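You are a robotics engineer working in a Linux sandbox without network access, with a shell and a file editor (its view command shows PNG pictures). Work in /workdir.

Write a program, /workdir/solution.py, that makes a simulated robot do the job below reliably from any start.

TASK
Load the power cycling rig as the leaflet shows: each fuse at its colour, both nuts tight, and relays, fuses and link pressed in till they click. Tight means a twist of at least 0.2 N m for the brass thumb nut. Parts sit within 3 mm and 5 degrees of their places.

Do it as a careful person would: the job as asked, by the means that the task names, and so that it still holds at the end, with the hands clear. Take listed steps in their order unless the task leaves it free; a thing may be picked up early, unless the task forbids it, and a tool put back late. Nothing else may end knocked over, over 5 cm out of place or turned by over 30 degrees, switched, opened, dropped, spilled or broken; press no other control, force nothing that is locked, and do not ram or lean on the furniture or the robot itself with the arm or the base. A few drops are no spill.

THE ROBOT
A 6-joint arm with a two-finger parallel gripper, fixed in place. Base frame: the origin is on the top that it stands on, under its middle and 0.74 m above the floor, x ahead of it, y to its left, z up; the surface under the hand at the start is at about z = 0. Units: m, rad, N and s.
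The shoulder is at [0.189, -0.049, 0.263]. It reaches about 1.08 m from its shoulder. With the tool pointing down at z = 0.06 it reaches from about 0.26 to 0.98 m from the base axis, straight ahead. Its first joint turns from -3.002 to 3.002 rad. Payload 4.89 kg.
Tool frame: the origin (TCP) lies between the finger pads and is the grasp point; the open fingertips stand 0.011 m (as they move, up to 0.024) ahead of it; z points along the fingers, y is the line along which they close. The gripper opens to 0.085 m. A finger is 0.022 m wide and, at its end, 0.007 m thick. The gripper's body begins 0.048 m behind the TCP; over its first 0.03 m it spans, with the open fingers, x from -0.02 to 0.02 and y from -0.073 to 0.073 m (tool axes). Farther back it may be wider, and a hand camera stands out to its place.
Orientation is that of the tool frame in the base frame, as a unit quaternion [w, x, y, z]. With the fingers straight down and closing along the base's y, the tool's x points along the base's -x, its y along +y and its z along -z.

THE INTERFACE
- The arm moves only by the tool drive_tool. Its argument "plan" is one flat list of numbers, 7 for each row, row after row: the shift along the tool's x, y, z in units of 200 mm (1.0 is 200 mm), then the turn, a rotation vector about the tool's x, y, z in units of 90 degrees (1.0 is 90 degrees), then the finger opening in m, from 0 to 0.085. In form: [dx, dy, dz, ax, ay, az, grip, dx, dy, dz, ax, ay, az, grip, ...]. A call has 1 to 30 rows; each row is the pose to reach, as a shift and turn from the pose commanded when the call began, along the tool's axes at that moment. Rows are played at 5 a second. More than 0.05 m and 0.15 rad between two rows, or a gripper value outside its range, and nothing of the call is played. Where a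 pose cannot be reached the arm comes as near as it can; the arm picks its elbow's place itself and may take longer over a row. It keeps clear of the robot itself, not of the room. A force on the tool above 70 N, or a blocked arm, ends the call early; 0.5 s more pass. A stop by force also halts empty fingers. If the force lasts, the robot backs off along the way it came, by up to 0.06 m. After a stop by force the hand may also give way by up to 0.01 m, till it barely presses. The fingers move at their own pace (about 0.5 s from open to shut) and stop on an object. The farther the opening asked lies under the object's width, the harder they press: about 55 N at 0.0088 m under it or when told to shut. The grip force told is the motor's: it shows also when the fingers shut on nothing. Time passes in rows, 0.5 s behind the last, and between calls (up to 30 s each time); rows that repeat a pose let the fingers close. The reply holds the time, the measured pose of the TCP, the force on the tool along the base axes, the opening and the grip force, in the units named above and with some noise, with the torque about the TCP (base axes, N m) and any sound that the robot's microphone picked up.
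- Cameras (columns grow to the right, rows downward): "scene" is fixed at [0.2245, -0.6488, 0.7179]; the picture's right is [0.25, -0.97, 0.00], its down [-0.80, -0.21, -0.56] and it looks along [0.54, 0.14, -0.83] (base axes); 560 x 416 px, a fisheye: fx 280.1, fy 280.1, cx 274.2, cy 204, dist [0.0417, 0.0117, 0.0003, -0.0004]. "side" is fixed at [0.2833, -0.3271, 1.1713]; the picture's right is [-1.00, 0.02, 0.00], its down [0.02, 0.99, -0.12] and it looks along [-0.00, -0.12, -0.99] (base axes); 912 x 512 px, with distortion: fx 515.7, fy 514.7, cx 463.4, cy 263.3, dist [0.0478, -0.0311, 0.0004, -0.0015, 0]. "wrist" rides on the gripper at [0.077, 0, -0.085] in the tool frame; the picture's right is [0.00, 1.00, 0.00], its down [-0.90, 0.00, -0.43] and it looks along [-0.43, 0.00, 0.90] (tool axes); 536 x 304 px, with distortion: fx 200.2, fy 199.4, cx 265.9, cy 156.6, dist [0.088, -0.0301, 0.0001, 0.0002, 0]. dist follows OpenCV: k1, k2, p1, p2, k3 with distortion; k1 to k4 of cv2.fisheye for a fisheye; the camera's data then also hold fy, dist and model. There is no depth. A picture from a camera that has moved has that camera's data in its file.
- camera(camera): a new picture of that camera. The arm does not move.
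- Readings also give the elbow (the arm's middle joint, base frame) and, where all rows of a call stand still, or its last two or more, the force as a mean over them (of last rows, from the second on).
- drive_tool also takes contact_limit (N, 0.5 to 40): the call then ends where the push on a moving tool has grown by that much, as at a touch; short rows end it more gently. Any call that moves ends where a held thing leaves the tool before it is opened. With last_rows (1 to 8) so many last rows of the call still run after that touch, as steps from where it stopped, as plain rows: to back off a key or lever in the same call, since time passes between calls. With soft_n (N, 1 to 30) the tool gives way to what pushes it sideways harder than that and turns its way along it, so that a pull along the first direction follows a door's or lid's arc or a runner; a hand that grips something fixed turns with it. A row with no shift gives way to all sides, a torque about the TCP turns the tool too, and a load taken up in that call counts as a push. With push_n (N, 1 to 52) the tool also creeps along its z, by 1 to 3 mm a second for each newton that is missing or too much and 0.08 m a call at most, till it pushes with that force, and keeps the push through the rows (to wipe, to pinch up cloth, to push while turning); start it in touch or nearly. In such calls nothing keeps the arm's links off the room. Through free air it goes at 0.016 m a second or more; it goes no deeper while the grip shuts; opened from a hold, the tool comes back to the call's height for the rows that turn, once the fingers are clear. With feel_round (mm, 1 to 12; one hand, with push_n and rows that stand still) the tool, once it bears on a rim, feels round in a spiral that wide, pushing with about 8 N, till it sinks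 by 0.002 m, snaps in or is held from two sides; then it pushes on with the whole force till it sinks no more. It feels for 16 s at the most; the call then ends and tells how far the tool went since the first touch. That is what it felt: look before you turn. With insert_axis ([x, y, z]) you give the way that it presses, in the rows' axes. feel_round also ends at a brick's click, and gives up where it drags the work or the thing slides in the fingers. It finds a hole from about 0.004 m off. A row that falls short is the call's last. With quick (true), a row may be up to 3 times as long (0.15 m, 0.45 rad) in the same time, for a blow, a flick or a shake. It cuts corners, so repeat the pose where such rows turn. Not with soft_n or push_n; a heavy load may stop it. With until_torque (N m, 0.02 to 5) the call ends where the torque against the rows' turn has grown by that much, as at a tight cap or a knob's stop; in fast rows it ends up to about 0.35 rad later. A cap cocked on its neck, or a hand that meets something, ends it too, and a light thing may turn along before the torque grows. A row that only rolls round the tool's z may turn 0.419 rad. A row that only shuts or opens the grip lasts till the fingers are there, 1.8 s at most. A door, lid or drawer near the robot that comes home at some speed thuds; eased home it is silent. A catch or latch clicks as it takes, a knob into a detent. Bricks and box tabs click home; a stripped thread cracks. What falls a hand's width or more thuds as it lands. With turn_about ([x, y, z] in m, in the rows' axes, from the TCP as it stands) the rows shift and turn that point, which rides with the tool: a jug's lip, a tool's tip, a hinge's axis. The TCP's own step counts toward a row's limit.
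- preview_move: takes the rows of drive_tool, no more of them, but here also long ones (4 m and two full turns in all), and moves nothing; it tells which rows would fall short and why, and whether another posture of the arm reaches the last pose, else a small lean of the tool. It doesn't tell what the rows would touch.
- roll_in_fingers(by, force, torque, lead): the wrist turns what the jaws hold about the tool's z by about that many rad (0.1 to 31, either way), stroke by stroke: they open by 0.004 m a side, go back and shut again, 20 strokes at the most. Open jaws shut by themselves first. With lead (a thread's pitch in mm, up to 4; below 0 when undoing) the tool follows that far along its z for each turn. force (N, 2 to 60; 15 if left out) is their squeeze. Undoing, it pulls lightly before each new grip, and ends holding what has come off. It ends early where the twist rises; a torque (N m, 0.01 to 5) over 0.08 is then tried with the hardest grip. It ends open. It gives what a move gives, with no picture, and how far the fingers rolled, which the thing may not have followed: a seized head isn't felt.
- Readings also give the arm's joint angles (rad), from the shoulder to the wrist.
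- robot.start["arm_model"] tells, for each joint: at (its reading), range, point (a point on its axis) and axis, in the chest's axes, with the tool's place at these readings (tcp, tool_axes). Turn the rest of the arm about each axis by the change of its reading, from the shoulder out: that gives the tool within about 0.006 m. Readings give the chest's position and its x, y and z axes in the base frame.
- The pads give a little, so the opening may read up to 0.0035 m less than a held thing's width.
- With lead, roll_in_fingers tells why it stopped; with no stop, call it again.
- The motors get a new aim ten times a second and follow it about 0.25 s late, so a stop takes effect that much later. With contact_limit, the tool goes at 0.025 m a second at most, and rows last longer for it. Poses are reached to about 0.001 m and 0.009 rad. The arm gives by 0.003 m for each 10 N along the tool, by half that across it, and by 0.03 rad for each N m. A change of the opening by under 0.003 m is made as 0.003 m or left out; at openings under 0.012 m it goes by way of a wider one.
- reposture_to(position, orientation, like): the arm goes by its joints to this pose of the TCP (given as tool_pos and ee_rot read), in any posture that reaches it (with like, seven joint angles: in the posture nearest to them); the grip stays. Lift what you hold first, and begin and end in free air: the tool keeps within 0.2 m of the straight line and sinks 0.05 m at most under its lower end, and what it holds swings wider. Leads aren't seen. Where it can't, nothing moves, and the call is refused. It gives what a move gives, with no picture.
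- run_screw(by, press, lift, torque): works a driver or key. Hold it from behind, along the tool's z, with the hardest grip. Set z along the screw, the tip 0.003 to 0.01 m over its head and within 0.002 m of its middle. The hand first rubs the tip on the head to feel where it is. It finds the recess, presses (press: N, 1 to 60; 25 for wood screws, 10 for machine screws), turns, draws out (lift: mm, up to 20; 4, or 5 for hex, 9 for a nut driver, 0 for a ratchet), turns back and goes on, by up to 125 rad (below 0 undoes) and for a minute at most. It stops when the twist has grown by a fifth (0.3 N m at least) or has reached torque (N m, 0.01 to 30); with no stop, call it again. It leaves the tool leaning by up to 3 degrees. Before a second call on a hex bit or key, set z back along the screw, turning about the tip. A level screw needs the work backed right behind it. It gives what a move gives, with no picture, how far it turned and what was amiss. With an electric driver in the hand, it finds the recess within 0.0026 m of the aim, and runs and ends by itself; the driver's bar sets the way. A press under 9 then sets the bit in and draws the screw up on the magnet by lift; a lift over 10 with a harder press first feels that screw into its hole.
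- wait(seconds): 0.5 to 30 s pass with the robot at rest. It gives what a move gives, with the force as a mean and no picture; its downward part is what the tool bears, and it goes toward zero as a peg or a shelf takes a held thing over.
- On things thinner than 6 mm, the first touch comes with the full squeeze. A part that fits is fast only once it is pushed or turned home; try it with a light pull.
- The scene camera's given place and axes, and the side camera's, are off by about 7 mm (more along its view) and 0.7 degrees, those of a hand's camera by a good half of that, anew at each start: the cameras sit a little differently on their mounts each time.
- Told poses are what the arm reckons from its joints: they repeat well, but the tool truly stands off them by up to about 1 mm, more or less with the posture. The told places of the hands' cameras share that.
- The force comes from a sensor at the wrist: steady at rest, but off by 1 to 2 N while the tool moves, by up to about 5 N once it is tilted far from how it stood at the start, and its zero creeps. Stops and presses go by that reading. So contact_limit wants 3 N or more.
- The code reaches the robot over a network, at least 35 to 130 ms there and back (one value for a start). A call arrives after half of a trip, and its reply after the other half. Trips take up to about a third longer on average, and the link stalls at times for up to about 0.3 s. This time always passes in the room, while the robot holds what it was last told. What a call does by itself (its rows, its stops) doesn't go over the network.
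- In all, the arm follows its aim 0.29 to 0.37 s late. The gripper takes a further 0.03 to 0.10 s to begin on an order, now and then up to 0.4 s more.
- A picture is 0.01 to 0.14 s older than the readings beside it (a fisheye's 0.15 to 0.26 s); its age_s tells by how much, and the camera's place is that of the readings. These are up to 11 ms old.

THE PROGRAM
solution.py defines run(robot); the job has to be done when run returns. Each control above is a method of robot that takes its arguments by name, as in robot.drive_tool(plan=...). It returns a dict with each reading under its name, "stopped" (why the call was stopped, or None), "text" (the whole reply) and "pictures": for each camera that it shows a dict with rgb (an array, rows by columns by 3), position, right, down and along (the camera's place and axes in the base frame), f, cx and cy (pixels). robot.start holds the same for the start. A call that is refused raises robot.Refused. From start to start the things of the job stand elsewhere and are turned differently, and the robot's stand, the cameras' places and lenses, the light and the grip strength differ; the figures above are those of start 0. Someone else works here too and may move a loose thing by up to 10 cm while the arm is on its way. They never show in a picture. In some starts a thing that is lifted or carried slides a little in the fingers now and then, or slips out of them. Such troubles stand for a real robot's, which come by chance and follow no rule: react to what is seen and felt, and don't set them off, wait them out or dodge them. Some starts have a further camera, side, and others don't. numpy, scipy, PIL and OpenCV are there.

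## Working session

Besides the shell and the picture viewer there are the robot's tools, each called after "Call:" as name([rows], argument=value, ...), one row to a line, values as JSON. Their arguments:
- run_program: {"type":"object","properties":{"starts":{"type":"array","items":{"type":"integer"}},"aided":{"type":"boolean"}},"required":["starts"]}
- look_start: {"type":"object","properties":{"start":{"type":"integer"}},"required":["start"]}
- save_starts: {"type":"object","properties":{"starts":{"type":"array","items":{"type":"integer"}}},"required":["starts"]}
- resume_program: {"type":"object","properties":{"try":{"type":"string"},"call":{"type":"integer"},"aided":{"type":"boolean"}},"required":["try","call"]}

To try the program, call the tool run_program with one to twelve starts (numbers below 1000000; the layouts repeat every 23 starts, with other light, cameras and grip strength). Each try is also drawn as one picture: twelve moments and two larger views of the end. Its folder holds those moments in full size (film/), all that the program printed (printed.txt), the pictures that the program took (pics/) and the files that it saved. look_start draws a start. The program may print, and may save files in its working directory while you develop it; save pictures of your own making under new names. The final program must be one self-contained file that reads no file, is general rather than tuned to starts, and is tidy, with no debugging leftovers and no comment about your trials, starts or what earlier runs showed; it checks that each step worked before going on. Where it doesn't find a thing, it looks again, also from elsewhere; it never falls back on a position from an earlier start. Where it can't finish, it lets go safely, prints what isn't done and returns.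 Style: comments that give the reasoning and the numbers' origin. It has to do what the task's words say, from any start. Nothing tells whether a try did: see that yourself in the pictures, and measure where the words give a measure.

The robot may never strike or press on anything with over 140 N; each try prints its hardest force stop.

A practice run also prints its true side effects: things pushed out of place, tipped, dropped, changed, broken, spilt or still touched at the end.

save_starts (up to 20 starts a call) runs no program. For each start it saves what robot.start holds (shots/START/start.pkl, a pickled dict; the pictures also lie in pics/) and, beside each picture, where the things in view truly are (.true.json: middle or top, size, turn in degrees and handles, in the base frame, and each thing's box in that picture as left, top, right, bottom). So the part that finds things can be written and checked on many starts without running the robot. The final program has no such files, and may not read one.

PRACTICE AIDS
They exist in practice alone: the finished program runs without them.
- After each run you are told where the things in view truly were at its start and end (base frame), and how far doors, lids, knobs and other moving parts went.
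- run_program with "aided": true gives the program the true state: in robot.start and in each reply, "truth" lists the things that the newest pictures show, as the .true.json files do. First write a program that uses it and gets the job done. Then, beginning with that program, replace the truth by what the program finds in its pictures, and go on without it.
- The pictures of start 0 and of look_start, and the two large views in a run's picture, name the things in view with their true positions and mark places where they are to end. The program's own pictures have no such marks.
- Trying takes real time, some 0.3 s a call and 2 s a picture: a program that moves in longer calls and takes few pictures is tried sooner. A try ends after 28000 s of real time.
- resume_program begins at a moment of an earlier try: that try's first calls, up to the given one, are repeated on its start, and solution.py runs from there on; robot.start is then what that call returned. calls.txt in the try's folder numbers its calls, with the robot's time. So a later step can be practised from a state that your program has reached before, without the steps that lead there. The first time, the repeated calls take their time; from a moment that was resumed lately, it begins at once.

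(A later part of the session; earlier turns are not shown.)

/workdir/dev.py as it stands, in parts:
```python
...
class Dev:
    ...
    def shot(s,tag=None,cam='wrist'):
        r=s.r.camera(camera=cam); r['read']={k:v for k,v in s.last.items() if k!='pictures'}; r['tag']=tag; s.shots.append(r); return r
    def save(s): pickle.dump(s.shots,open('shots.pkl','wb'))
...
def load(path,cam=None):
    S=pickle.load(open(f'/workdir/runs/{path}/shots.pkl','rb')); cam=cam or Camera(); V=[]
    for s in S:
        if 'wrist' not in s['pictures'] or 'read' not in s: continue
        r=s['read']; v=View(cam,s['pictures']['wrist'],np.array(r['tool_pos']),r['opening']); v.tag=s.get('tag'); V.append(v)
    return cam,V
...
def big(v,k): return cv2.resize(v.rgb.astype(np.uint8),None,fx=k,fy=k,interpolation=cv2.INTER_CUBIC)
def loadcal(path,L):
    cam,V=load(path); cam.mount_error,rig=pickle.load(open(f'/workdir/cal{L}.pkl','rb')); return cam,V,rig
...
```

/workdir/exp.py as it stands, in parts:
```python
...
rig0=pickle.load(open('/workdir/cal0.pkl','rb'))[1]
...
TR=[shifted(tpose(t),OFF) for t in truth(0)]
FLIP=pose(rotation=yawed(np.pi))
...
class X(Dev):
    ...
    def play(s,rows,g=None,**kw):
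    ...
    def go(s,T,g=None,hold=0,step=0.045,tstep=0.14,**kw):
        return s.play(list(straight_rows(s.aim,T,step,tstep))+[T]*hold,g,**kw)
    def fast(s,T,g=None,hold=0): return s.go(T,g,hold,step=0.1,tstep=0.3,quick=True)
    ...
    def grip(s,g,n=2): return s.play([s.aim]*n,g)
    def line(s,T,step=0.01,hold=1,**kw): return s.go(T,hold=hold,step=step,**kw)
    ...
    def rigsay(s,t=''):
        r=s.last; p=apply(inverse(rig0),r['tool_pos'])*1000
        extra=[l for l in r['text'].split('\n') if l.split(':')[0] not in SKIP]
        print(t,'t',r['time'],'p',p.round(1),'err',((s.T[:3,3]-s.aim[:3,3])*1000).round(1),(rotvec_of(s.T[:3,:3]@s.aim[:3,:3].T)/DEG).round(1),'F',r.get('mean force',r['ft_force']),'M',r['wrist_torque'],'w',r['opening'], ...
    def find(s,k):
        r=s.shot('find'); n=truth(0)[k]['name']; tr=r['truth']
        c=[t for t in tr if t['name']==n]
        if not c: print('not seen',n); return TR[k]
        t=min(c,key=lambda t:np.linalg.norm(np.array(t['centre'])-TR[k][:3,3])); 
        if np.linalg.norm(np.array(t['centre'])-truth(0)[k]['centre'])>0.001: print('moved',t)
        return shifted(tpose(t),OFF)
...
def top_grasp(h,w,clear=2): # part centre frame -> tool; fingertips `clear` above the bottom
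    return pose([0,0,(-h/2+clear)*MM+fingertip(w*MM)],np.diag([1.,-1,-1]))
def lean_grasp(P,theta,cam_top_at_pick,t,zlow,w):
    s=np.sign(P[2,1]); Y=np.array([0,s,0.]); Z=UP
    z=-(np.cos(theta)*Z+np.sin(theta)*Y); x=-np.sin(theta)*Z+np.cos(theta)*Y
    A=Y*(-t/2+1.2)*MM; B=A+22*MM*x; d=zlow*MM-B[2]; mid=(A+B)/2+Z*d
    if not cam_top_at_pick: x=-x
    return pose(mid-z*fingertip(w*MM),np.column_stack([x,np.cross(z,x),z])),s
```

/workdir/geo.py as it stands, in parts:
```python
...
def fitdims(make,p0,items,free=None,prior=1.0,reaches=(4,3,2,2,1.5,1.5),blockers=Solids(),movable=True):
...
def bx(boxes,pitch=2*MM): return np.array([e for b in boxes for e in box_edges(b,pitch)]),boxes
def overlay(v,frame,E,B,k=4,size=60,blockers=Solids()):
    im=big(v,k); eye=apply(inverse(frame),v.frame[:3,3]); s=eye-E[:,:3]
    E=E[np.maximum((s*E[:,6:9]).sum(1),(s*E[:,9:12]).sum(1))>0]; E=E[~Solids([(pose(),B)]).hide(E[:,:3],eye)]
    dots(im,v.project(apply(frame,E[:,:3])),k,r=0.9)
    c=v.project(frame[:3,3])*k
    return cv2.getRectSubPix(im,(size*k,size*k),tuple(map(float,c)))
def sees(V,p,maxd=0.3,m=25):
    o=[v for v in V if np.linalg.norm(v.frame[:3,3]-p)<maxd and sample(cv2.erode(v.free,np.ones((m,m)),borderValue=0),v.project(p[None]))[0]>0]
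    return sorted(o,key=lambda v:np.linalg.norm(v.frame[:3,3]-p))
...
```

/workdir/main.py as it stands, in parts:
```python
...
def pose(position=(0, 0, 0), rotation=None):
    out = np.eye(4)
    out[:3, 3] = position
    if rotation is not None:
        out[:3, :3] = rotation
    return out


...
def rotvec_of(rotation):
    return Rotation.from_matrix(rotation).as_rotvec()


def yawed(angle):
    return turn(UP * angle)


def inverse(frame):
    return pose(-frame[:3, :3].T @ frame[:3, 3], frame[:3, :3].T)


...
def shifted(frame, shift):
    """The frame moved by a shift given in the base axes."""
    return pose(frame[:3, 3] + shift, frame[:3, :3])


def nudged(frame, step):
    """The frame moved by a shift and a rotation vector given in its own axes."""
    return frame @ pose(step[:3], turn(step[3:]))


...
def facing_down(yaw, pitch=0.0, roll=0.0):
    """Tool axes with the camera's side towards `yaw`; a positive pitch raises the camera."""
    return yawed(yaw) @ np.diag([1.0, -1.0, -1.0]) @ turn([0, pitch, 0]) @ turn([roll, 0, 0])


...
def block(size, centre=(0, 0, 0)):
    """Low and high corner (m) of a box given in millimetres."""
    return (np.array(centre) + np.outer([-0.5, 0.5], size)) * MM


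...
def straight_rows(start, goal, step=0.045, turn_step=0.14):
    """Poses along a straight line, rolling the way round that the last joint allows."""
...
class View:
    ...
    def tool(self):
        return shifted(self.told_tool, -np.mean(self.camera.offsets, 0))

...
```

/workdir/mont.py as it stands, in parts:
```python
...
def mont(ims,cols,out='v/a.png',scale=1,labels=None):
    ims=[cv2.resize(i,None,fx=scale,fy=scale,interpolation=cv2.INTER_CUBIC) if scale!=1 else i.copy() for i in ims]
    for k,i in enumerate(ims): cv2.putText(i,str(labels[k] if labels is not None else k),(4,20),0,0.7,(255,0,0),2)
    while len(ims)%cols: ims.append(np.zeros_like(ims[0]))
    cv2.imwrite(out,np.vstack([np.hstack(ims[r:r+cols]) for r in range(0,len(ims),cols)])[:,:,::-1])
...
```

```bash
cd /workdir && cut -c1-520 runs/011_start0/printed.txt | sed 's/ t [0-9.]* p/ p/'
```

```text
11 room 0.32787664963686014
at p [ 11.3 240.8  36.9] err [0.8 0.1 2.8] [-0.1 -0.1 -0.1] F [-0.1, 0.6, 0.8] M [-0.12, 0.02, -0.05] w 0.0343 0.2 []
gripped p [ 11.3 240.7  36.9] err [0.8 0.  2.8] [-0.1 -0.1 -0.1] F [-0.21, 0.51, 1.06] M [-0.13, 0.01, -0.05] w 0.0226 54.7 []
11 room 0.4292910480007204
above p [ 24.6 -83.4  79. ] err [0.5 0.6 2. ] [-0.1  0.  -0. ] F [0.39, -0.72, -1.97] M [0.05, 0.17, -0.04] w 0.0226 55.1 []
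  d0 p [ 24.5 -83.4  75. ] err [0.4 0.6 2. ] [-0.1  0.  -0. ] F [0.13, -0.55, -1.71] M [0.04, 0.23, -0.05] w 0.0226 55.1 []
  d2 p [ 24.6 -83.3  73.1] err [0.5 0.7 2.1] [-0.1  0.  -0. ] F [0.2, -0.51, -1.67] M [0.03, 0.25, -0.01] w 0.0226 54.7 []
  d4 p [ 25.  -83.4  72.4] err [0.9 0.6 3.4] [-0.1  0.1 -0. ] F [0.75, -0.12, 0.97] M [0.08, 0.29, -0.03] w 0.0226 54.2 []
  d5 p [ 26.7 -83.6  72.4] err [2.6 0.4 4.4] [-0.1  0.  -0. ] F [3.64, 0.39, 4.49] M [0.06, 0.17, -0.05] w 0.0226 54.6 []
  d6 p [ 26.7 -83.9  72.1] err [2.6 0.1 5.1] [-0.1  0.  -0. ] F [4.28, 1.63, 6.23] M [0.12, 0.23, -0.12] w 0.0226 54.3 []
  d7 p [ 26.7 -83.8  72.1] err [2.6 0.2 6.1] [-0.3  0.   0. ] F [4.78, 0.26, 6.56] M [0.07, 0.22, -0.09] w 0.0226 55.0 []
  d8 p [ 26.8 -83.6  71.7] err [2.7 0.4 6.7] [-0.3  0.2  0. ] F [4.61, 0.69, 9.09] M [0.08, 0.28, -0.1] w 0.0226 54.6 []
  d9 p [ 26.9 -83.7  71.6] err [2.8 0.3 7.6] [-0.3  0.3  0. ] F [4.3, 1.22, 11.87] M [0.07, 0.33, -0.08] w 0.0226 55.2 []
  d10 p [ 26.9 -83.8  71.2] err [2.8 0.2 8.2] [-0.3  0.4  0. ] F [3.97, 1.43, 14.24] M [0.09, 0.38, -0.09] w 0.0226 54.7 []
  d12 p [ 27.2 -84.   70.5] err [ 3.1 -0.   9.5] [-0.3  0.6  0. ] F [3.31, 2.99, 20.48] M [0.17, 0.55, -0.15] w 0.0226 55.0 []
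  d14 p [ 27.2 -84.4  69.5] err [ 3.1 -0.4 10.5] [-0.3  0.6  0. ] F [2.97, 2.78, 21.46] M [0.1, 0.61, -0.07] w 0.0226 54.5 []
  d16 p [ 27.1 -84.5  68.8] err [ 3.  -0.5 11.8] [-0.1  0.9 -0. ] F [2.39, 4.72, 26.46] M [0.17, 0.68, -0.14] w 0.0226 54.6 []
  d18 p [ 27.3 -84.5  68.7] err [ 3.2 -0.5 13.7] [-0.1  1.2 -0. ] F [1.62, 6.4, 30.86] M [0.21, 0.8, -0.16] w 0.0226 54.7 []
  d20 p [ 27.  -84.7  65.5] err [ 2.9 -0.7 12.5] [-0.3  0.9  0. ] F [1.01, 4.72, 27.08] M [0.17, 0.63, -0.09] w 0.0226 54.5 ['heard: snap']
  d22 p [ 27.  -84.7  65.5] err [ 2.9 -0.7 14.5] [-0.1  0.9 -0. ] F [0.71, 7.16, 34.12] M [0.23, 0.63, -0.16] w 0.0226 54.9 []
eased p [ 25.9 -84.5  66. ] err [ 1.8 -0.5  0.5] [-0.3 -0.4  0.3] F [4.55, -5.13, -6.4] M [-0.03, 0.05, 0.05] w 0.0226 54.6 []
[{'name': 'plug-in relay', 'centre': [0.25, -0.525, 0.05], 'size': [0.023, 0.016, 0.032], 'yaw': -90.0, 'tilt': 1, 'foot_top_z': [0.034, 0.066]}]
9 room 0.036328904181678556
at p [ 55.6 171.8 142.1] err [0. 0. 0.] [0. 0. 0.] F [0.3, 0.8, -0.7] M [-0.14, -0.01, -0.03] w 0.0335 0.0 ["out of reach, approached as far as the arm can: row 1 (row 1: the arm would meet the robot's body; short by 0.01 m and 0.017 rad)"]
gripped p [ 55.6 171.8 142.1] err [0. 0. 0.] [0. 0. 0.] F [0.2, 0.68, -0.86] M [-0.1, -0.03, -0.02] w 0.0 43.8 []
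9 room 0.16102600869122163
above p [ 28.  -27.   73.1] err [ 1.5  0.2 -0.1] [-0.3 -0.5  0.1] F [0.32, -0.2, -2.65] M [-0.01, 0.33, 0.02] w 0.0 44.2 []
  d0 p [ 27.8 -27.1  69. ] err [ 1.3  0.1 -0.2] [-0.3 -0.5  0.1] F [0.07, 0.16, -2.21] M [0.0, 0.35, 0.04] w 0.0 43.5 []
  d2 p [ 27.9 -27.1  67. ] err [ 1.4  0.1 -0.2] [-0.4 -0.5  0.1] F [0.04, 0.12, -2.0] M [0.0, 0.31, -0.01] w 0.0 44.2 []
  d4 p [ 28.1 -26.8  64.9] err [ 1.6  0.4 -0.3] [-0.3 -0.5  0.1] F [0.25, 0.19, -1.88] M [0.0, 0.28, 0.0] w 0.0 44.5 []
  d5 p [ 27.8 -27.   63.8] err [ 1.3  0.2 -0.4] [-0.3 -0.5  0.1] F [0.2, 0.18, -1.77] M [-0.03, 0.22, 0.02] w 0.0 43.9 []
  d6 p [ 28.  -26.8  63. ] err [ 1.5  0.4 -0.2] [-0.3 -0.5  0.1] F [-0.01, 0.11, -1.92] M [0.0, 0.29, -0.02] w 0.0 43.4 []
  d7 p [ 27.9 -26.9  61.9] err [ 1.4  0.3 -0.3] [-0.3 -0.5  0.1] F [-0.21, 0.39, -1.15] M [0.0, 0.31, 0.04] w 0.0 44.1 []
  d8 p [ 27.9 -26.9  61.9] err [1.4 0.3 0.7] [-0.3 -0.4  0.1] F [-0.63, 1.01, 2.02] M [0.03, 0.38, 0.03] w 0.0 43.6 []
  d9 p [ 28.  -26.9  61.7] err [1.5 0.3 1.5] [-0.3 -0.2  0.1] F [-1.11, 1.79, 5.87] M [0.06, 0.45, 0.0] w 0.0 45.0 []
  d10 p [ 28.1 -26.9  61.7] err [1.6 0.3 2.5] [-0.2  0.1  0.2] F [-1.63, 2.36, 9.58] M [0.07, 0.52, -0.04] w 0.0 44.9 []
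  d12 p [ 28.2 -26.9  61.6] err [1.7 0.3 4.4] [-0.1  0.4  0.1] F [-2.57, 3.84, 16.49] M [0.07, 0.67, -0.01] w 0.0 45.1 []
  d14 p [ 28.3 -27.   61.5] err [1.8 0.2 6.3] [-0.1  0.6  0.1] F [-3.89, 5.9, 23.9] M [0.13, 0.78, -0.05] w 0.0 44.5 []
  d16 p [ 28.4 -27.   61.4] err [1.9 0.2 8.2] [-0.1  0.9  0.1] F [-4.86, 7.88, 30.83] M [0.16, 0.98, -0.06] w 0.0 45.0 []
  d18 p [ 28.5 -27.   61.3] err [ 2.   0.2 10.1] [-0.1  1.2  0.1] F [-5.91, 9.56, 37.82] M [0.17, 1.09, -0.12] w 0.0 44.8 []
  d20 p [ 28.6 -27.1  61.3] err [ 2.1  0.1 12.1] [-0.1  1.3  0.1] F [-4.3, 11.5, 44.08] M [0.23, 1.15, -0.11] w 0.0 44.8 []
  d22 p [ 28.8 -27.1  61.2] err [ 2.3  0.1 14. ] [-0.   1.8  0.2] F [-7.16, 12.25, 50.61] M [0.24, 1.33, -0.14] w 0.0 45.2 []
eased p [ 28.1 -27.1  61.8] err [1.6 0.1 0.6] [-0.2 -0.2  0.2] F [-0.49, 1.56, 4.0] M [0.04, 0.42, 0.01] w 0.0 43.8 []
[{'name': 'plug-in relay', 'centre': [0.25, -0.525, 0.05], 'size': [0.023, 0.016, 0.032], 'yaw': -90.0, 'tilt': 1, 'foot_top_z': [0.034, 0.066]}]
10 room 0.2485398034542543
at p [138.5 364.5  44.9] err [ 0.6 -0.2  0.1] [-0.1 -0.5  0.2] F [0.1, 0.4, 0.1] M [-0.39, -0.13, 0.04] w 0.0402 0.7 ['stopped in row 3: CONTACT']
gripped p [138.3 364.9  43.7] err [ 0.4  0.2 -1.1] [-0.1 -0.4  0. ] F [0.31, 1.64, -0.72] M [-0.32, -0.03, 0.03] w 0.0 43.2 []
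10 room 0.2779656460895912
above p [ 73.2 -83.4  84.7] err [ 1.8  0.6 -0. ] [-0.3 -0.3  0.2] F [-0.04, -0.42, -1.64] M [0.07, 0.14, -0.06] w 0.0 43.1 []
  d0 p [ 73.1 -83.3  80.8] err [1.7 0.7 0.1] [-0.3 -0.3  0.2] F [-0.26, -0.24, -1.39] M [0.05, 0.13, -0.02] w 0.0 43.8 []
  d2 p [ 73.3 -83.5  78.6] err [ 1.9  0.5 -0.1] [-0.3 -0.3  0.2] F [-0.16, -0.28, -1.19] M [0.08, 0.17, -0.05] w 0.0 43.2 []
  d4 p [ 73.4 -83.3  76.5] err [ 2.   0.7 -0.2] [-0.3 -0.3  0.2] F [-0.21, -0.28, -1.0] M [0.04, 0.15, -0.01] w 0.0 43.7 []
  d6 p [ 73.3 -83.3  74.6] err [ 1.9  0.7 -0.1] [-0.3 -0.3  0.2] F [-0.05, -0.27, -1.25] M [0.04, 0.18, -0.02] w 0.0 43.4 []
  d8 p [ 73.2 -83.3  72.5] err [ 1.8  0.7 -0.2] [-0.3 -0.3  0.2] F [0.07, -0.06, -1.55] M [0.0, 0.19, 0.03] w 0.0 43.6 []
  d9 p [ 73.2 -83.6  71.5] err [ 1.8  0.4 -0.2] [-0.3 -0.3  0.2] F [0.12, 0.15, -1.43] M [-0.01, 0.19, 0.05] w 0.0 43.2 []
  d10 p [ 73.2 -83.3  70.5] err [ 1.8  0.7 -0.2] [-0.3 -0.3  0.2] F [0.06, 0.0, -1.18] M [0.04, 0.16, 0.0] w 0.0 43.8 []
  d11 p [ 73.1 -83.3  69.6] err [ 1.7  0.7 -0.1] [-0.3 -0.3  0.2] F [0.08, -0.19, -1.12] M [0.05, 0.14, 0.0] w 0.0 43.3 []
  d12 p [ 73.2 -83.4  68.6] err [ 1.8  0.6 -0.1] [-0.3 -0.3  0.2] F [0.15, -0.14, -1.16] M [0.02, 0.16, 0.02] w 0.0 43.8 []
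  d13 p [ 73.1 -83.5  67.7] err [ 1.7  0.5 -0. ] [-0.3 -0.3  0.2] F [0.11, -0.12, -1.32] M [0.01, 0.19, 0.0] w 0.0 43.2 []
  d14 p [ 73.1 -83.5  67.8] err [1.7 0.5 1.1] [-0.3 -0.3  0.2] F [0.0, -0.07, -1.43] M [0.01, 0.13, -0.01] w 0.0 43.1 []
  d16 p [ 73.  -83.4  65.5] err [1.6 0.6 0.8] [-0.3 -0.3  0.2] F [-0.15, 0.17, -1.4] M [-0.02, 0.17, 0.05] w 0.0 42.7 []
  d18 p [ 72.9 -83.4  63.4] err [1.5 0.6 0.7] [-0.3 -0.3  0.2] F [-0.28, -0.28, -1.38] M [0.02, 0.16, 0.0] w 0.0 43.7 []
  d20 p [ 73.4 -83.7  61.4] err [2.  0.3 0.7] [-0.3 -0.3  0.2] F [0.2, -0.26, -0.96] M [0.05, 0.19, -0.03] w 0.0 43.7 []
  d22 p [ 73.7 -83.4  60.8] err [2.3 0.6 2.1] [-0.3 -0.2  0.2] F [1.02, 0.39, 2.43] M [0.06, 0.25, -0.06] w 0.0 43.1 []
  d24 p [ 74.2 -83.6  60.3] err [2.8 0.4 3.6] [-0.3 -0.1  0.2] F [2.26, 1.85, 6.02] M [0.07, 0.27, -0.07] w 0.0 43.4 []
  d26 p [ 75.2 -84.3  59.4] err [ 3.8 -0.3  4.7] [-0.4 -0.1  0.3] F [3.66, 1.74, 9.14] M [0.07, 0.28, -0.05] w 0.0 43.3 []
eased p [ 74.4 -83.7  60.3] err [3.  0.3 0.9] [-0.3 -0.3  0.2] F [4.25, -0.73, -0.33] M [0.0, 0.15, 0.02] w 0.0 43.0 []
[{'name': 'plug-in relay', 'centre': [0.25, -0.525, 0.05], 'size': [0.023, 0.016, 0.032], 'yaw': -90.0, 'tilt': 1, 'foot_top_z': [0.034, 0.066]}]
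12 room 0.4971128285077526
at p [171.3 185.6  35.8] err [ 0.6  0.7 -0.1] [-0.2 -0.3 -0.1] F [-0.3, 0.5, 1.1] M [-0.11, 0.0, -0.03] w 0.0402 0.1 []
gripped p [171.1 186.   35.9] err [0.4 1.1 0. ] [-0.1 -0.3  0.5] F [-0.72, 1.43, 1.4] M [-0.07, -0.04, -0.04] w 0.0289 54.9 []
12 room 0.4938961651189717
above p [ 74.6 -27.   81.1] err [1.  0.3 0.1] [-0.1 -0.2  0.3] F [0.38, 0.05, -2.56] M [-0.01, 0.35, 0.06] w 0.0289 54.8 []
  d0 p [ 74.7 -26.9  77.5] err [1.1 0.4 0.5] [-0.1 -0.2  0.3] F [-0.05, -0.07, -1.83] M [0.02, 0.25, 0.02] w 0.0289 54.8 []
  d2 p [ 74.7 -26.9  75.6] err [1.1 0.4 0.6] [-0.1 -0.2  0.3] F [-0.69, 0.15, -0.2] M [-0.01, 0.32, 0.01] w 0.0289 55.0 []
  d4 p [ 74.6 -27.4  74.7] err [ 1.  -0.1  1.7] [-0.2 -0.2  0.3] F [-1.12, -0.94, 2.66] M [-0.02, 0.4, 0.04] w 0.0289 54.2 []
  d6 p [ 74.4 -27.6  73.1] err [ 0.8 -0.3  2.1] [-0.2  0.1  0.4] F [-2.69, -0.55, 4.18] M [-0.02, 0.53, 0.04] w 0.0289 54.7 []
  d8 p [ 74.6 -27.6  71.3] err [ 1.  -0.3  2.3] [-0.3  0.2  0.4] F [-2.98, -2.55, 4.66] M [-0.09, 0.57, 0.13] w 0.0289 54.9 []
  d9 p [ 74.5 -27.4  70.8] err [ 0.9 -0.1  2.8] [-0.3  0.3  0.4] F [-3.16, -2.41, 7.42] M [-0.09, 0.63, 0.1] w 0.0289 54.4 []
  d10 p [ 74.5 -27.4  70.5] err [ 0.9 -0.1  3.5] [-0.3  0.3  0.5] F [-3.3, -2.14, 8.58] M [-0.09, 0.63, 0.12] w 0.0289 54.7 []
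  d11 p [ 74.6 -27.7  69.8] err [ 1.  -0.4  3.8] [-0.3  0.4  0.5] F [-3.77, -1.68, 11.16] M [-0.08, 0.67, 0.08] w 0.0289 54.6 []
  d12 p [ 74.6 -27.7  69.3] err [ 1.  -0.4  4.3] [-0.2  0.5  0.3] F [-2.97, -1.0, 12.71] M [-0.06, 0.74, 0.04] w 0.0289 54.6 []
  d13 p [ 74.4 -27.6  66.7] err [ 0.8 -0.3  2.7] [-0.3  0.1  0.5] F [-1.64, -1.72, 7.27] M [-0.05, 0.52, 0.09] w 0.0289 54.7 ['heard: snap']
  d14 p [ 74.7 -27.5  66. ] err [ 1.1 -0.2  3. ] [-0.   0.3  0.2] F [-3.87, 0.15, 7.84] M [0.02, 0.58, 0.01] w 0.0289 54.6 []
  d16 p [ 74.8 -27.5  65.9] err [ 1.2 -0.2  4.9] [-0.1  0.5  0.4] F [-4.63, -0.83, 15.76] M [0.06, 0.75, 0.05] w 0.0289 54.7 []
  d18 p [ 75.  -27.5  65.8] err [ 1.4 -0.2  6.8] [-0.1  0.8  0.4] F [-5.99, 1.04, 22.43] M [0.08, 0.93, 0.03] w 0.0289 54.9 []
  d20 p [ 75.1 -27.5  65.7] err [ 1.5 -0.2  8.7] [-0.1  0.9  0.4] F [-6.82, 1.98, 26.16] M [0.11, 1.0, -0.03] w 0.0289 54.3 []
  d22 p [ 75.3 -27.8  65.5] err [ 1.7 -0.5 10.5] [-0.1  1.3  0.4] F [-6.64, 3.57, 34.16] M [0.14, 1.19, -0.09] w 0.0289 55.6 []
  d24 p [ 75.4 -27.8  65.4] err [ 1.8 -0.5 12.4] [-0.1  1.3  0.3] F [-6.03, 4.87, 39.14] M [0.09, 1.25, -0.09] w 0.0289 54.8 []
  d26 p [ 76.  -28.   64.2] err [ 2.4 -0.7 13.2] [-0.2  1.5  0.3] F [-5.32, 5.62, 42.71] M [0.01, 1.3, -0.03] w 0.0289 54.2 []
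eased p [ 75.2 -27.7  64.7] err [ 1.6 -0.4  0.5] [-0.2 -0.2  0.3] F [-1.78, -2.14, 1.75] M [-0.08, 0.46, 0.11] w 0.0289 54.6 []
[{'name': 'plug-in relay', 'centre': [0.251, -0.525, 0.05], 'size': [0.023, 0.016, 0.032], 'yaw': -90.0, 'tilt': 0, 'foot_top_z': [0.034, 0.066]}, {'name': 'yellow fuse', 'centre': [0.295, -0.468, 0.05], 'size': [0.029, 0.009, 0.032], 'yaw': -90.0, 'tilt': 1, 'foot_top_z': [0.034, 0.066]}]
None room 0.35298721257510834
at p [174.9   0.7  44.1] err [1.9 0.7 0.5] [-0.1 -0.2  0.2] F [0.1, 0.2, 0.4] M [-0.05, 0.01, 0.02] w 0.0495 0.0 []
gripped p [173.9   0.7  44.4] err [0.9 0.7 0.8] [-0.2  0.1  0. ] F [-1.89, -0.1, 0.56] M [0.0, 0.11, -0.01] w 0.0339 54.6 []
None room 0.14766432491022075
above p [ 31.  124.8  76.7] err [ 1.   0.8 -0.5] [-0.1 -0.1  0.1] F [0.23, -0.15, -0.46] M [-0.04, 0.02, 0.01] w 0.0339 54.7 []
  d0 p [ 30.8 124.8  74. ] err [0.8 0.8 0.8] [-0.1 -0.1  0.1] F [-0.94, 2.24, 4.79] M [-0.01, -0.04, 0.02] w 0.0339 55.0 []
  d2 p [ 30.9 124.7  74.1] err [0.9 0.7 2.9] [ 0.2 -0.   0.2] F [-1.8, 5.2, 10.74] M [0.12, -0.12, 0.06] w 0.0339 54.8 []
  d4 p [ 30.9 124.6  74.1] err [0.9 0.6 4.9] [0.  0.  0.2] F [-2.22, 6.72, 16.94] M [0.15, 0.28, -0.11] w 0.0339 54.3 []
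  d5 p [ 30.9 124.5  74.2] err [0.9 0.5 6. ] [0.  0.  0.2] F [-2.2, 7.26, 19.94] M [0.13, -0.17, 0.08] w 0.0339 54.5 []
  d6 p [ 30.9 124.4  74.3] err [0.9 0.4 7.1] [0.  0.  0.2] F [-2.54, 8.1, 22.8] M [0.14, 0.19, -0.04] w 0.0339 54.9 []
  d7 p [ 30.9 124.7  74. ] err [0.9 0.7 7.8] [-0.2 -0.2  0.1] F [-1.53, 6.39, 24.86] M [0.07, 0.28, -0.07] w 0.0339 54.7 []
  d8 p [ 30.9 124.5  74.1] err [0.9 0.5 8.9] [0.  0.  0.2] F [-2.58, 9.21, 29.13] M [0.15, 0.43, -0.1] w 0.0339 54.8 []
  d9 p [ 30.9 124.7  73.9] err [0.9 0.7 9.7] [-0.2  0.   0. ] F [-1.8, 7.96, 30.53] M [0.08, -0.24, 0.09] w 0.0339 55.0 []
  d10 p [ 30.9 124.5  74. ] err [ 0.9  0.5 10.8] [-0.1 -0.1  0.2] F [-2.82, 10.42, 34.98] M [0.18, -0.36, 0.12] w 0.0339 55.4 []
  d12 p [ 31.  124.6  73.8] err [ 1.   0.6 12.6] [-0.2  0.   0.2] F [-2.21, 9.67, 39.87] M [0.16, 0.61, -0.14] w 0.0339 55.0 []
  d14 p [ 31.  124.6  73.5] err [ 1.   0.6 14.3] [-0.1  0.1  0.2] F [-3.44, 13.57, 46.55] M [0.21, -0.21, 0.11] w 0.0339 54.6 []
  d16 p [ 31.  124.8  73.2] err [ 1.   0.8 16. ] [-0.1  0.1  0.2] F [-3.55, 14.37, 49.68] M [0.21, 0.38, -0.13] w 0.0339 54.6 []
eased p [ 30.9 124.8  73.2] err [0.9 0.8 0. ] [-0.1 -0.1  0.2] F [-0.28, 1.15, 2.21] M [0.0, 0.01, 0.0] w 0.0339 54.7 []
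[{'name': 'plug-in relay', 'centre': [0.251, -0.525, 0.05], 'size': [0.023, 0.016, 0.032], 'yaw': -90.0, 'tilt': 0, 'foot_top_z': [0.034, 0.066]}, {'name': 'yellow fuse', 'centre': [0.295, -0.468, 0.05], 'size': [0.029, 0.009, 0.032], 'yaw': -90.0, 'tilt': 0, 'foot_top_z': [0.034, 0.066]}]
```

```bash
cd /workdir
python3 - <<'E'
from geo import *
cam,V,rig=loadcal('011_start0',0)
print([(i,v.tag) for i,v in enumerate(V)])
ims=[big(V[i],1.2) for i in (1,2,3,5,13,20,21,25,26)]
ims=[(255*(i/255.)**0.75).astype(np.uint8) for i in ims]
mont(ims,3)
E
```

```text
[(0, 'find'), (1, 'pre'), (2, 'held'), (3, 'above'), (4, 'pushed'), (5, 'left'), (6, 'find'), (7, 'pre'), (8, 'held'), (9, 'above'), (10, 'pushed'), (11, 'left'), (12, 'find'), (13, 'pre'), (14, 'held'), (15, 'above'), (16, 'pushed'), (17, 'left'), (18, 'find'), (19, 'pre'), (20, 'held'), (21, 'above'), (22, 'pushed'), (23, 'left'), (24, 'pre'), (25, 'held'), (26, 'above'), (27, 'pushed'), (28, 'left')]
```

View /workdir/v/a.png

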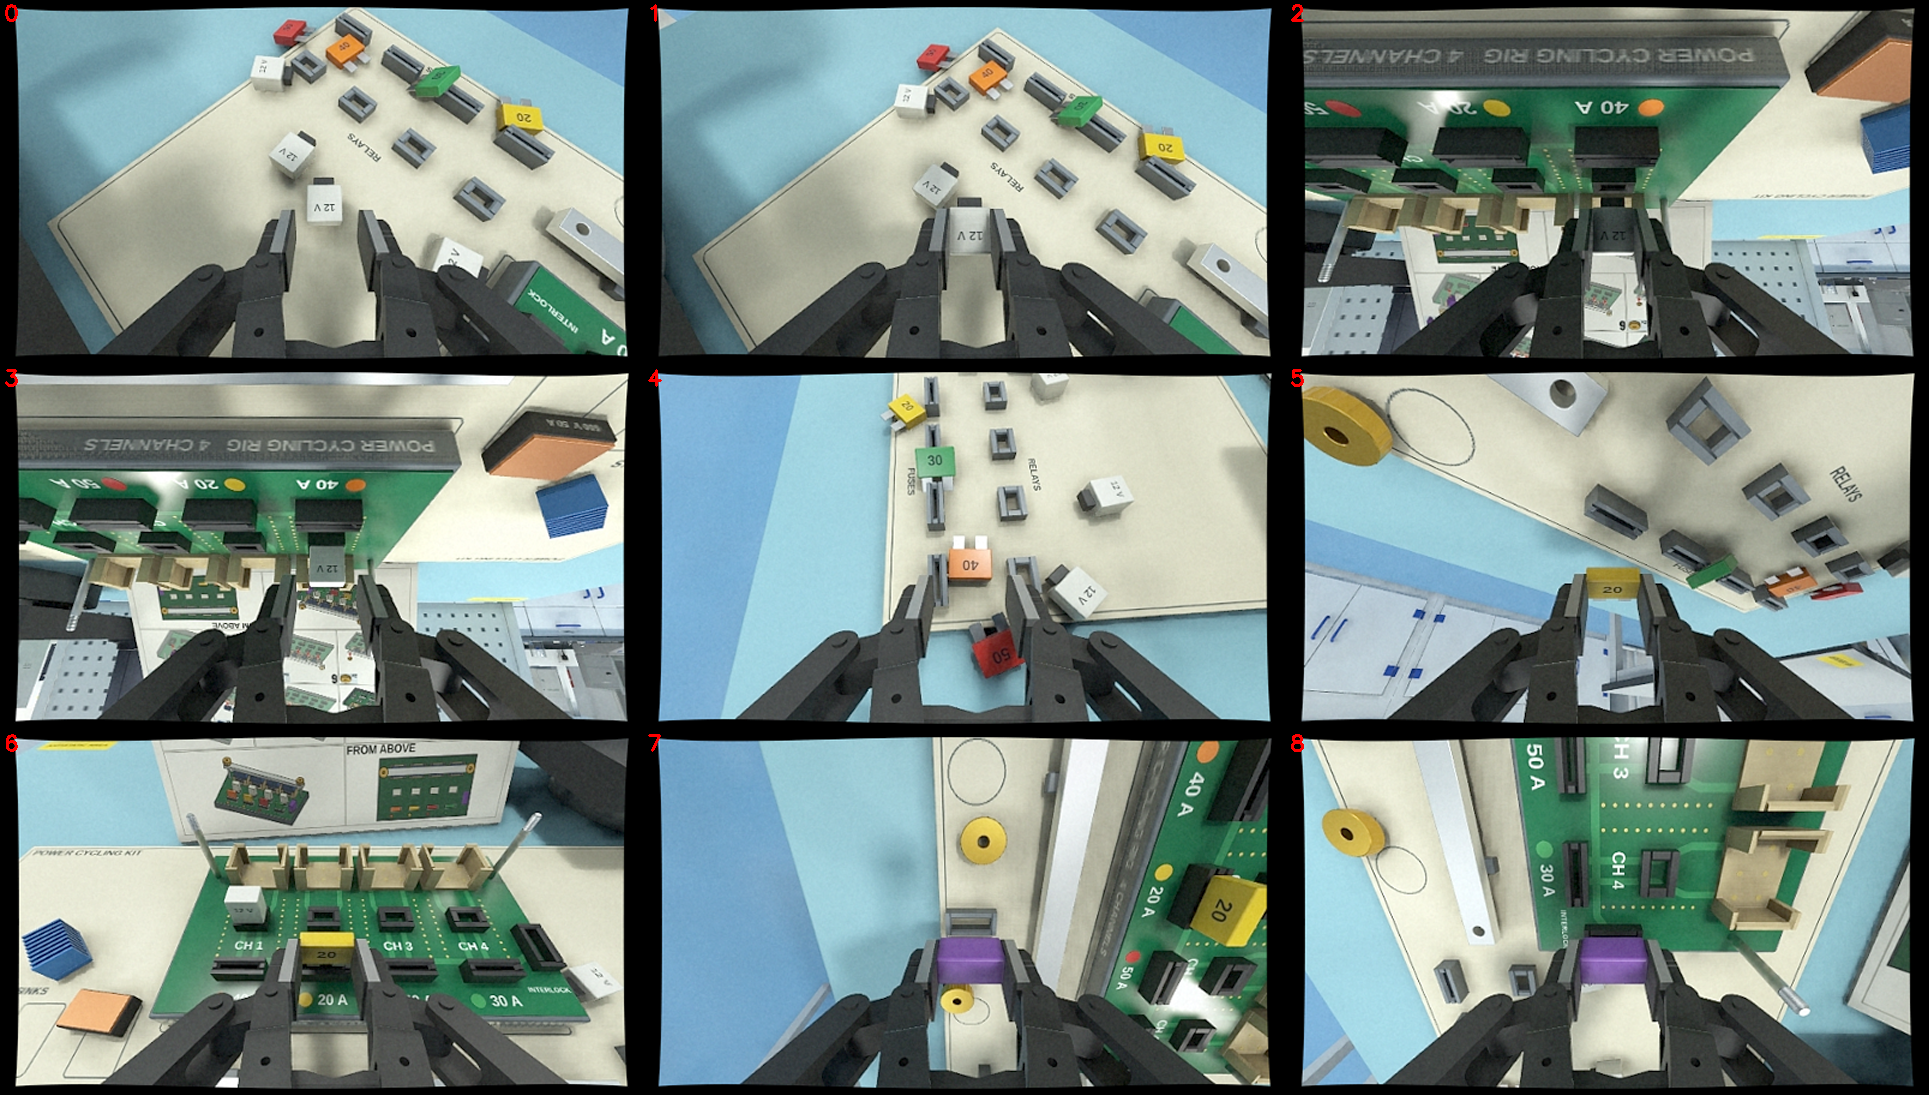

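```bash
cd /workdir && cat > t8.py <<'E'
from geo import *
cam,V,rig=loadcal('005_start0',0); V+=loadcal('006_start0',0)[1][:9]; V+=loadcal('008_start0',0)[1]
ims=[]
make=lambda p:bx([block((p['w'],p['t'],p['h']),(0,0,p['top']-p['h']/2))])
f=rig@pose([0.173,0,0.026]); items=[[f,sees(V,f[:3,3],0.25)[:10]]]
p=fitdims(make,dict(w=33.9,t=15.1,h=24.1,top=16.1),items,movable=False,reaches=(5,4,3,2,2))
for v in items[0][1][2:8]: ims.append(overlay(v,f,*make(p),size=80))
cam,W,rig=loadcal('011_start0',0)
for i in (24,25,26,27,28):
    v=W[i]; ims.append((255*(cv2.getRectSubPix(big(v,4),(320,320),(262*4.,175*4.))/255.)**0.55).astype(np.uint8))
# a lying link from other layouts
for L in (5,13,15):
    cam,W,rig=loadcal(f'008_start{L}',L)
    best=None
    for v in W[1:]:
        h=cv2.cvtColor(v.rgb.astype(np.uint8),cv2.COLOR_RGB2HSV); m=(h[...,0]>128)&(h[...,0]<150)&(h[...,1]>90)&(h[...,2]>40)
        m=cv2.morphologyEx(m.astype(np.uint8),cv2.MORPH_OPEN,np.ones((5,5)))
        if m.sum()>200:
            n,l,st,c=cv2.connectedComponentsWithStats(m); k=1+st[1:,4].argmax(); best=(best or [])+[(st[k,4],c[k],v)]
    for a,c,v in sorted(best,key=lambda b:-b[0])[:2]: ims.append((255*(cv2.getRectSubPix(big(v,4),(320,320),tuple(map(float,c*4)))/255.)**0.7).astype(np.uint8))
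mont(ims,6)
E
python3 t8.py
```

```text
{'w': 33.48, 't': 15.01, 'h': 23.77, 'top': 15.09} rms 0.28 424
```

View /workdir/v/a.png

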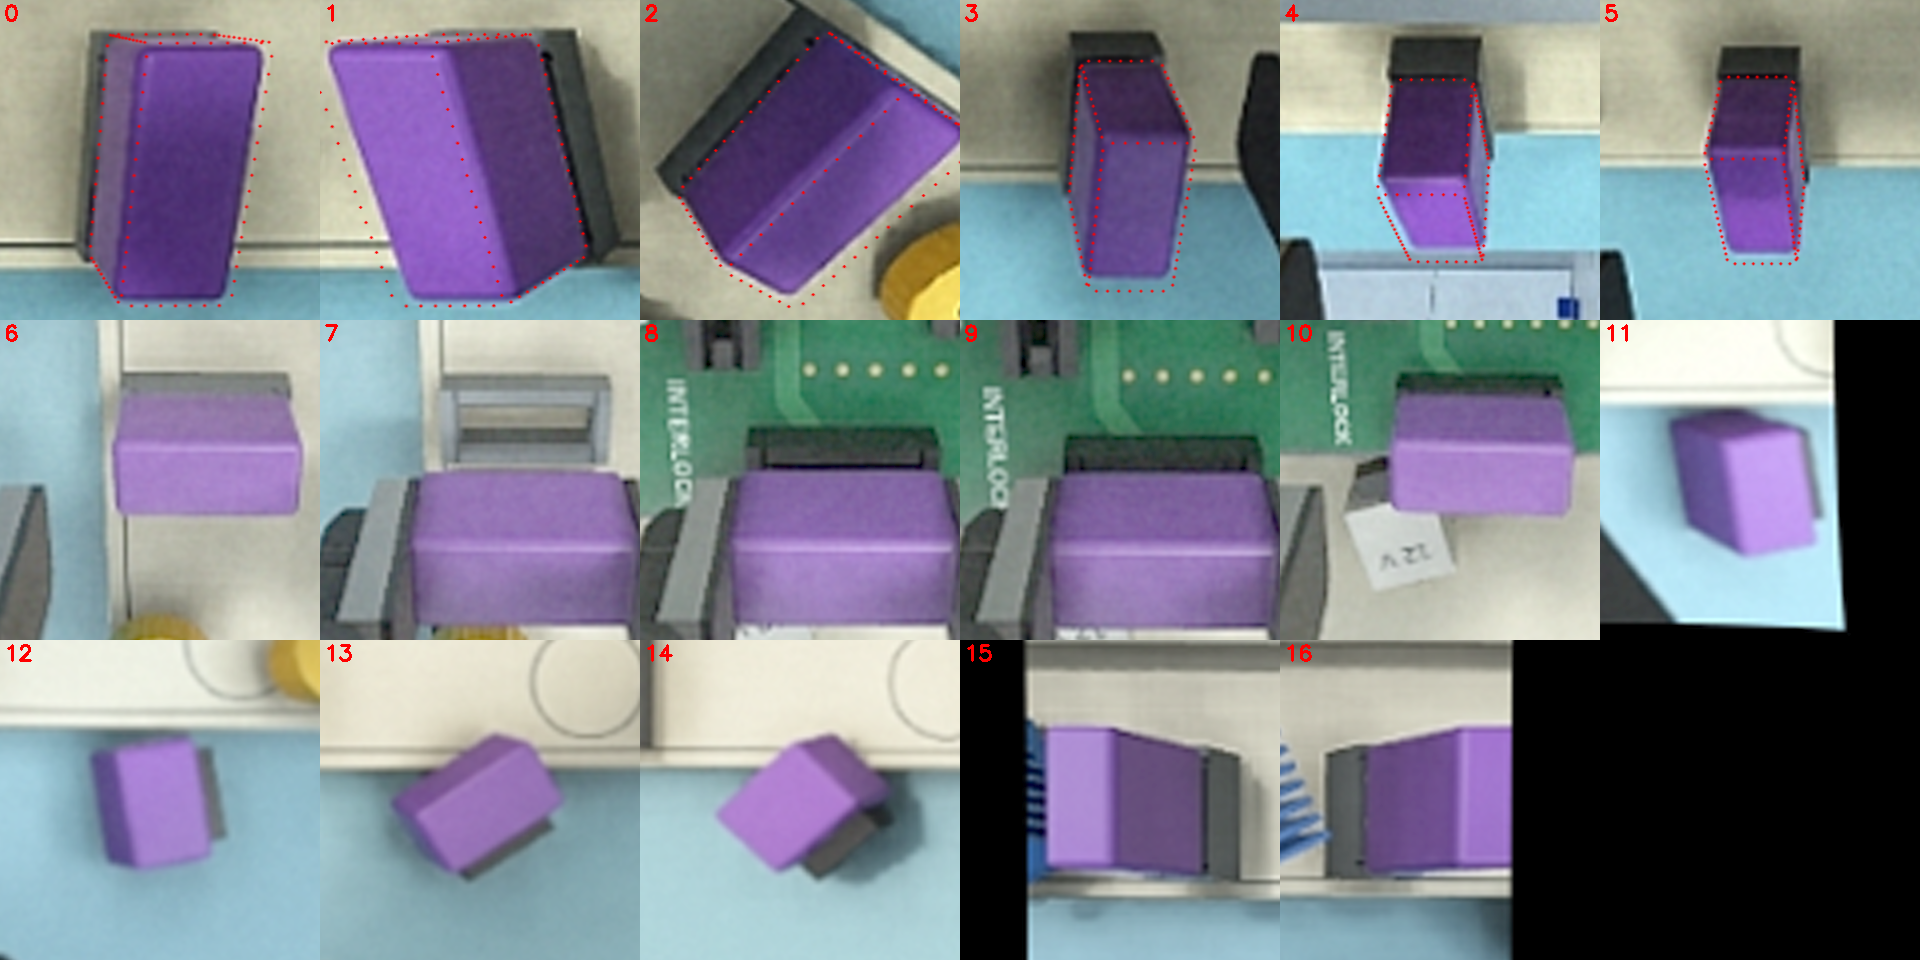

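```bash
cd /workdir && cat > t8.py <<'E'
from geo import *
cam,V,rig=loadcal('005_start0',0); V+=loadcal('006_start0',0)[1][:9]; V+=loadcal('008_start0',0)[1]
ims=[]
make=lambda p:bx([block((p['w'],p['t'],p['top']-p['bot']),(0,0,(p['top']+p['bot'])/2))])
f=rig@pose([0.173,0,0.0]); items=[[f,sees(V,f[:3,3]+[0,0,0.026],0.25)[:10]]]
p=fitdims(make,dict(w=33.9,t=15.1,top=38.1,bot=18.2),items,movable=False,reaches=(5,4,3,2,2))
def ov(v,f,E,B):
    c=E[:,:3].mean(0); E=E.copy(); E[:,:3]-=c; return (255*(overlay(v,f@pose(c),E,[b-c for b in B],size=80)/255.)**0.6).astype(np.uint8)
for v in items[0][1][2:8]: ims.append(ov(v,f,*make(p)))
cam,W,rig=loadcal('011_start0',0)
for i,f in ((24,f),(25,W[25].tool@inverse(rig@pose([0.1739,0.0007,0.0444],(inverse(rig)@W[24].tool)[:3,:3]))@f),(28,rig@pose([0.030,0.124,0.0236])),(28,rig@pose([0.030,0.124,0.0296]))):
    ims.append(ov(W[i],f,*make(p)))
for L,i in ((5,None),(13,None)):
    pass
mont(ims,5)
E
python3 t8.py
```

```text
{'w': 33.26, 't': 15.29, 'top': 37.99, 'bot': 17.65} rms 0.27 621
```

View /workdir/v/a.png

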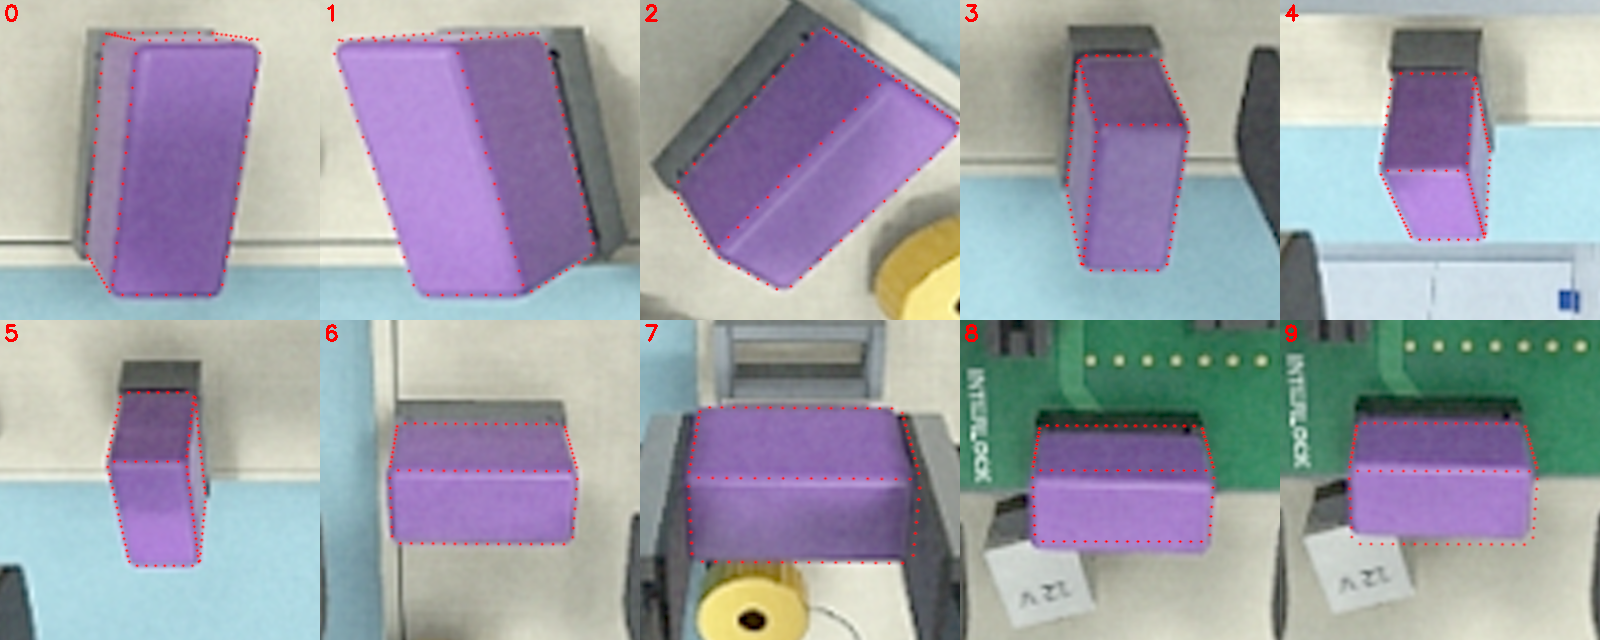

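```bash
cd /workdir
cat > solution.py <<'E'
import sys
sys.path.insert(0,'/workdir')
from exp import *
def run(robot):
    a=X(robot)
    def prev(rows):
        plan=[]
        for T in rows:
            D=inverse(a.T)@T; plan+=[*(D[:3,3]/0.2),*(rotvec_of(D[:3,:3])/(np.pi/2)),a.g]
        t=time.time(); r=robot.preview_move(plan=[float(x) for x in plan]); print('PREVIEW %.2f'%(time.time()-t),{k:v for k,v in r.items() if k!='text'})
    def sync(): a.aim=a.T
    T=a.T; T[2,3]=0.36; a.go(T)
    home=pose([0.40,-0.35,0.2],facing_down(np.pi)); a.fast(home); sync()
    G,s=lean_grasp(TR[9],62*DEG,False,16,-7.5,23)
    prev([shifted(home,[0.1,0,0])]); prev(straight_rows(home,shifted(TR[9]@G,[0,0,0.1]),0.1,0.3)); prev([shifted(TR[9]@G,[0,0,0.1]),TR[9]@G]); prev([shifted(home,[0.9,0,0])])
    for k,th,top,ch,ex,ey in ((None,0,0,0,2,0),(11,62,False,0,2,1),(12,62,False,1,-1.5,2)):
        fuse=k in(10,12)
        if k is None:
            P=rig0@pose([0.173,0,0.026]); G=top_grasp(32,34,10)@pose(rotation=yawed(np.pi/2)); w=0.05; x,y,yaw,ztop=0.030,0.124,0,39.6
        else:
            P=TR[k]; G,s=lean_grasp(P,th*DEG,top,9 if fuse else 16,-3.5 if fuse else -7.5,29 if fuse else 23); w=0.04 if fuse else 0.034
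            x,y,yaw,ztop=(0.05 if fuse else 0.006),CHANNELS[ch],-s*90*DEG,43.6 if fuse else 39.6
        T=P@G; U=shifted(T,[0,0,0.08]); a.fast(U,w); sync()
        if k: P=a.find(k); T=P@G
        a.go(nudged(T,[0,0,-0.03,0,0,0]),hold=2); sync(); a.line(T,0.01,contact_limit=12); a.rigsay('at'); a.grip(0.0)
        a.go(shifted(T,[0,0,0.12])); sync()
        Q=rig0@pose([x+ex*MM,y+ey*MM,(ztop+16)*MM],yawed(yaw)); T=Q@G; U=shifted(T,[0,0,0.08])
        a.go(U); sync(); a.go(shifted(T,[0,0,0.004]),hold=2); sync(); a.go(shifted(T,[0,0,0.004]),hold=2); a.rigsay('above'); sync(); a.shot('above')
        a.line(shifted(T,[0,0,-0.012]),0.004,contact_limit=5); a.rigsay('touch')
        a.play([a.aim]*3,push_n=15 if k==11 else 48,feel_round=3,insert_axis=[float(v) for v in -a.T[2,:3]]); a.rigsay('feel')
        a.play([a.aim]*2); a.rigsay('rest')
        a.grip(w); a.rigsay('opened'); a.line(nudged(a.aim,[0,0,-0.03,0,0,0]),0.01,hold=2); sync(); a.shot('left'); print([(t['name'],t['centre'],t['tilt']) for t in a.shots[-1]['truth'] if t['centre'][2]>0.04])
        a.go(shifted(a.aim,[0,0,0.05])); sync()
        if k==11:
            T=rig0@pose([x,y,0.0656+0.0243],facing_down(np.pi)); a.go(shifted(T,[0,0,0.04]),0.0); sync(); a.go(shifted(T,[0,0,0.008]),hold=2); sync()
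            a.line(shifted(T,[0,0,-0.005]),0.004,contact_limit=5); a.rigsay('touch top')
            a.play([a.aim]*10,push_n=48); a.rigsay('pressed'); a.play([a.aim]*2); a.rigsay('rest'); a.go(shifted(a.aim,[0,0,0.06])); sync()
        a.fast(home); sync()
    P=TR[10]; T=P@pose([0,(-4.5+1+24.0)*MM,0],np.array([[1,0,0],[0,0,1],[0,-1,0.]]).T); T=best([T,T@FLIP])
    a.fast(shifted(T,[0,0,0.08]),0.044); sync(); a.go(shifted(T,[0,0,0.03]),hold=2); sync(); a.line(T,0.01,contact_limit=12); a.rigsay('at'); a.grip(0.0); a.rigsay('Z grip'); a.go(shifted(T,[0,0,0.06]),hold=2); a.rigsay('lift'); a.shot('z')
    a.save()
E
```

```text
(no output)
```

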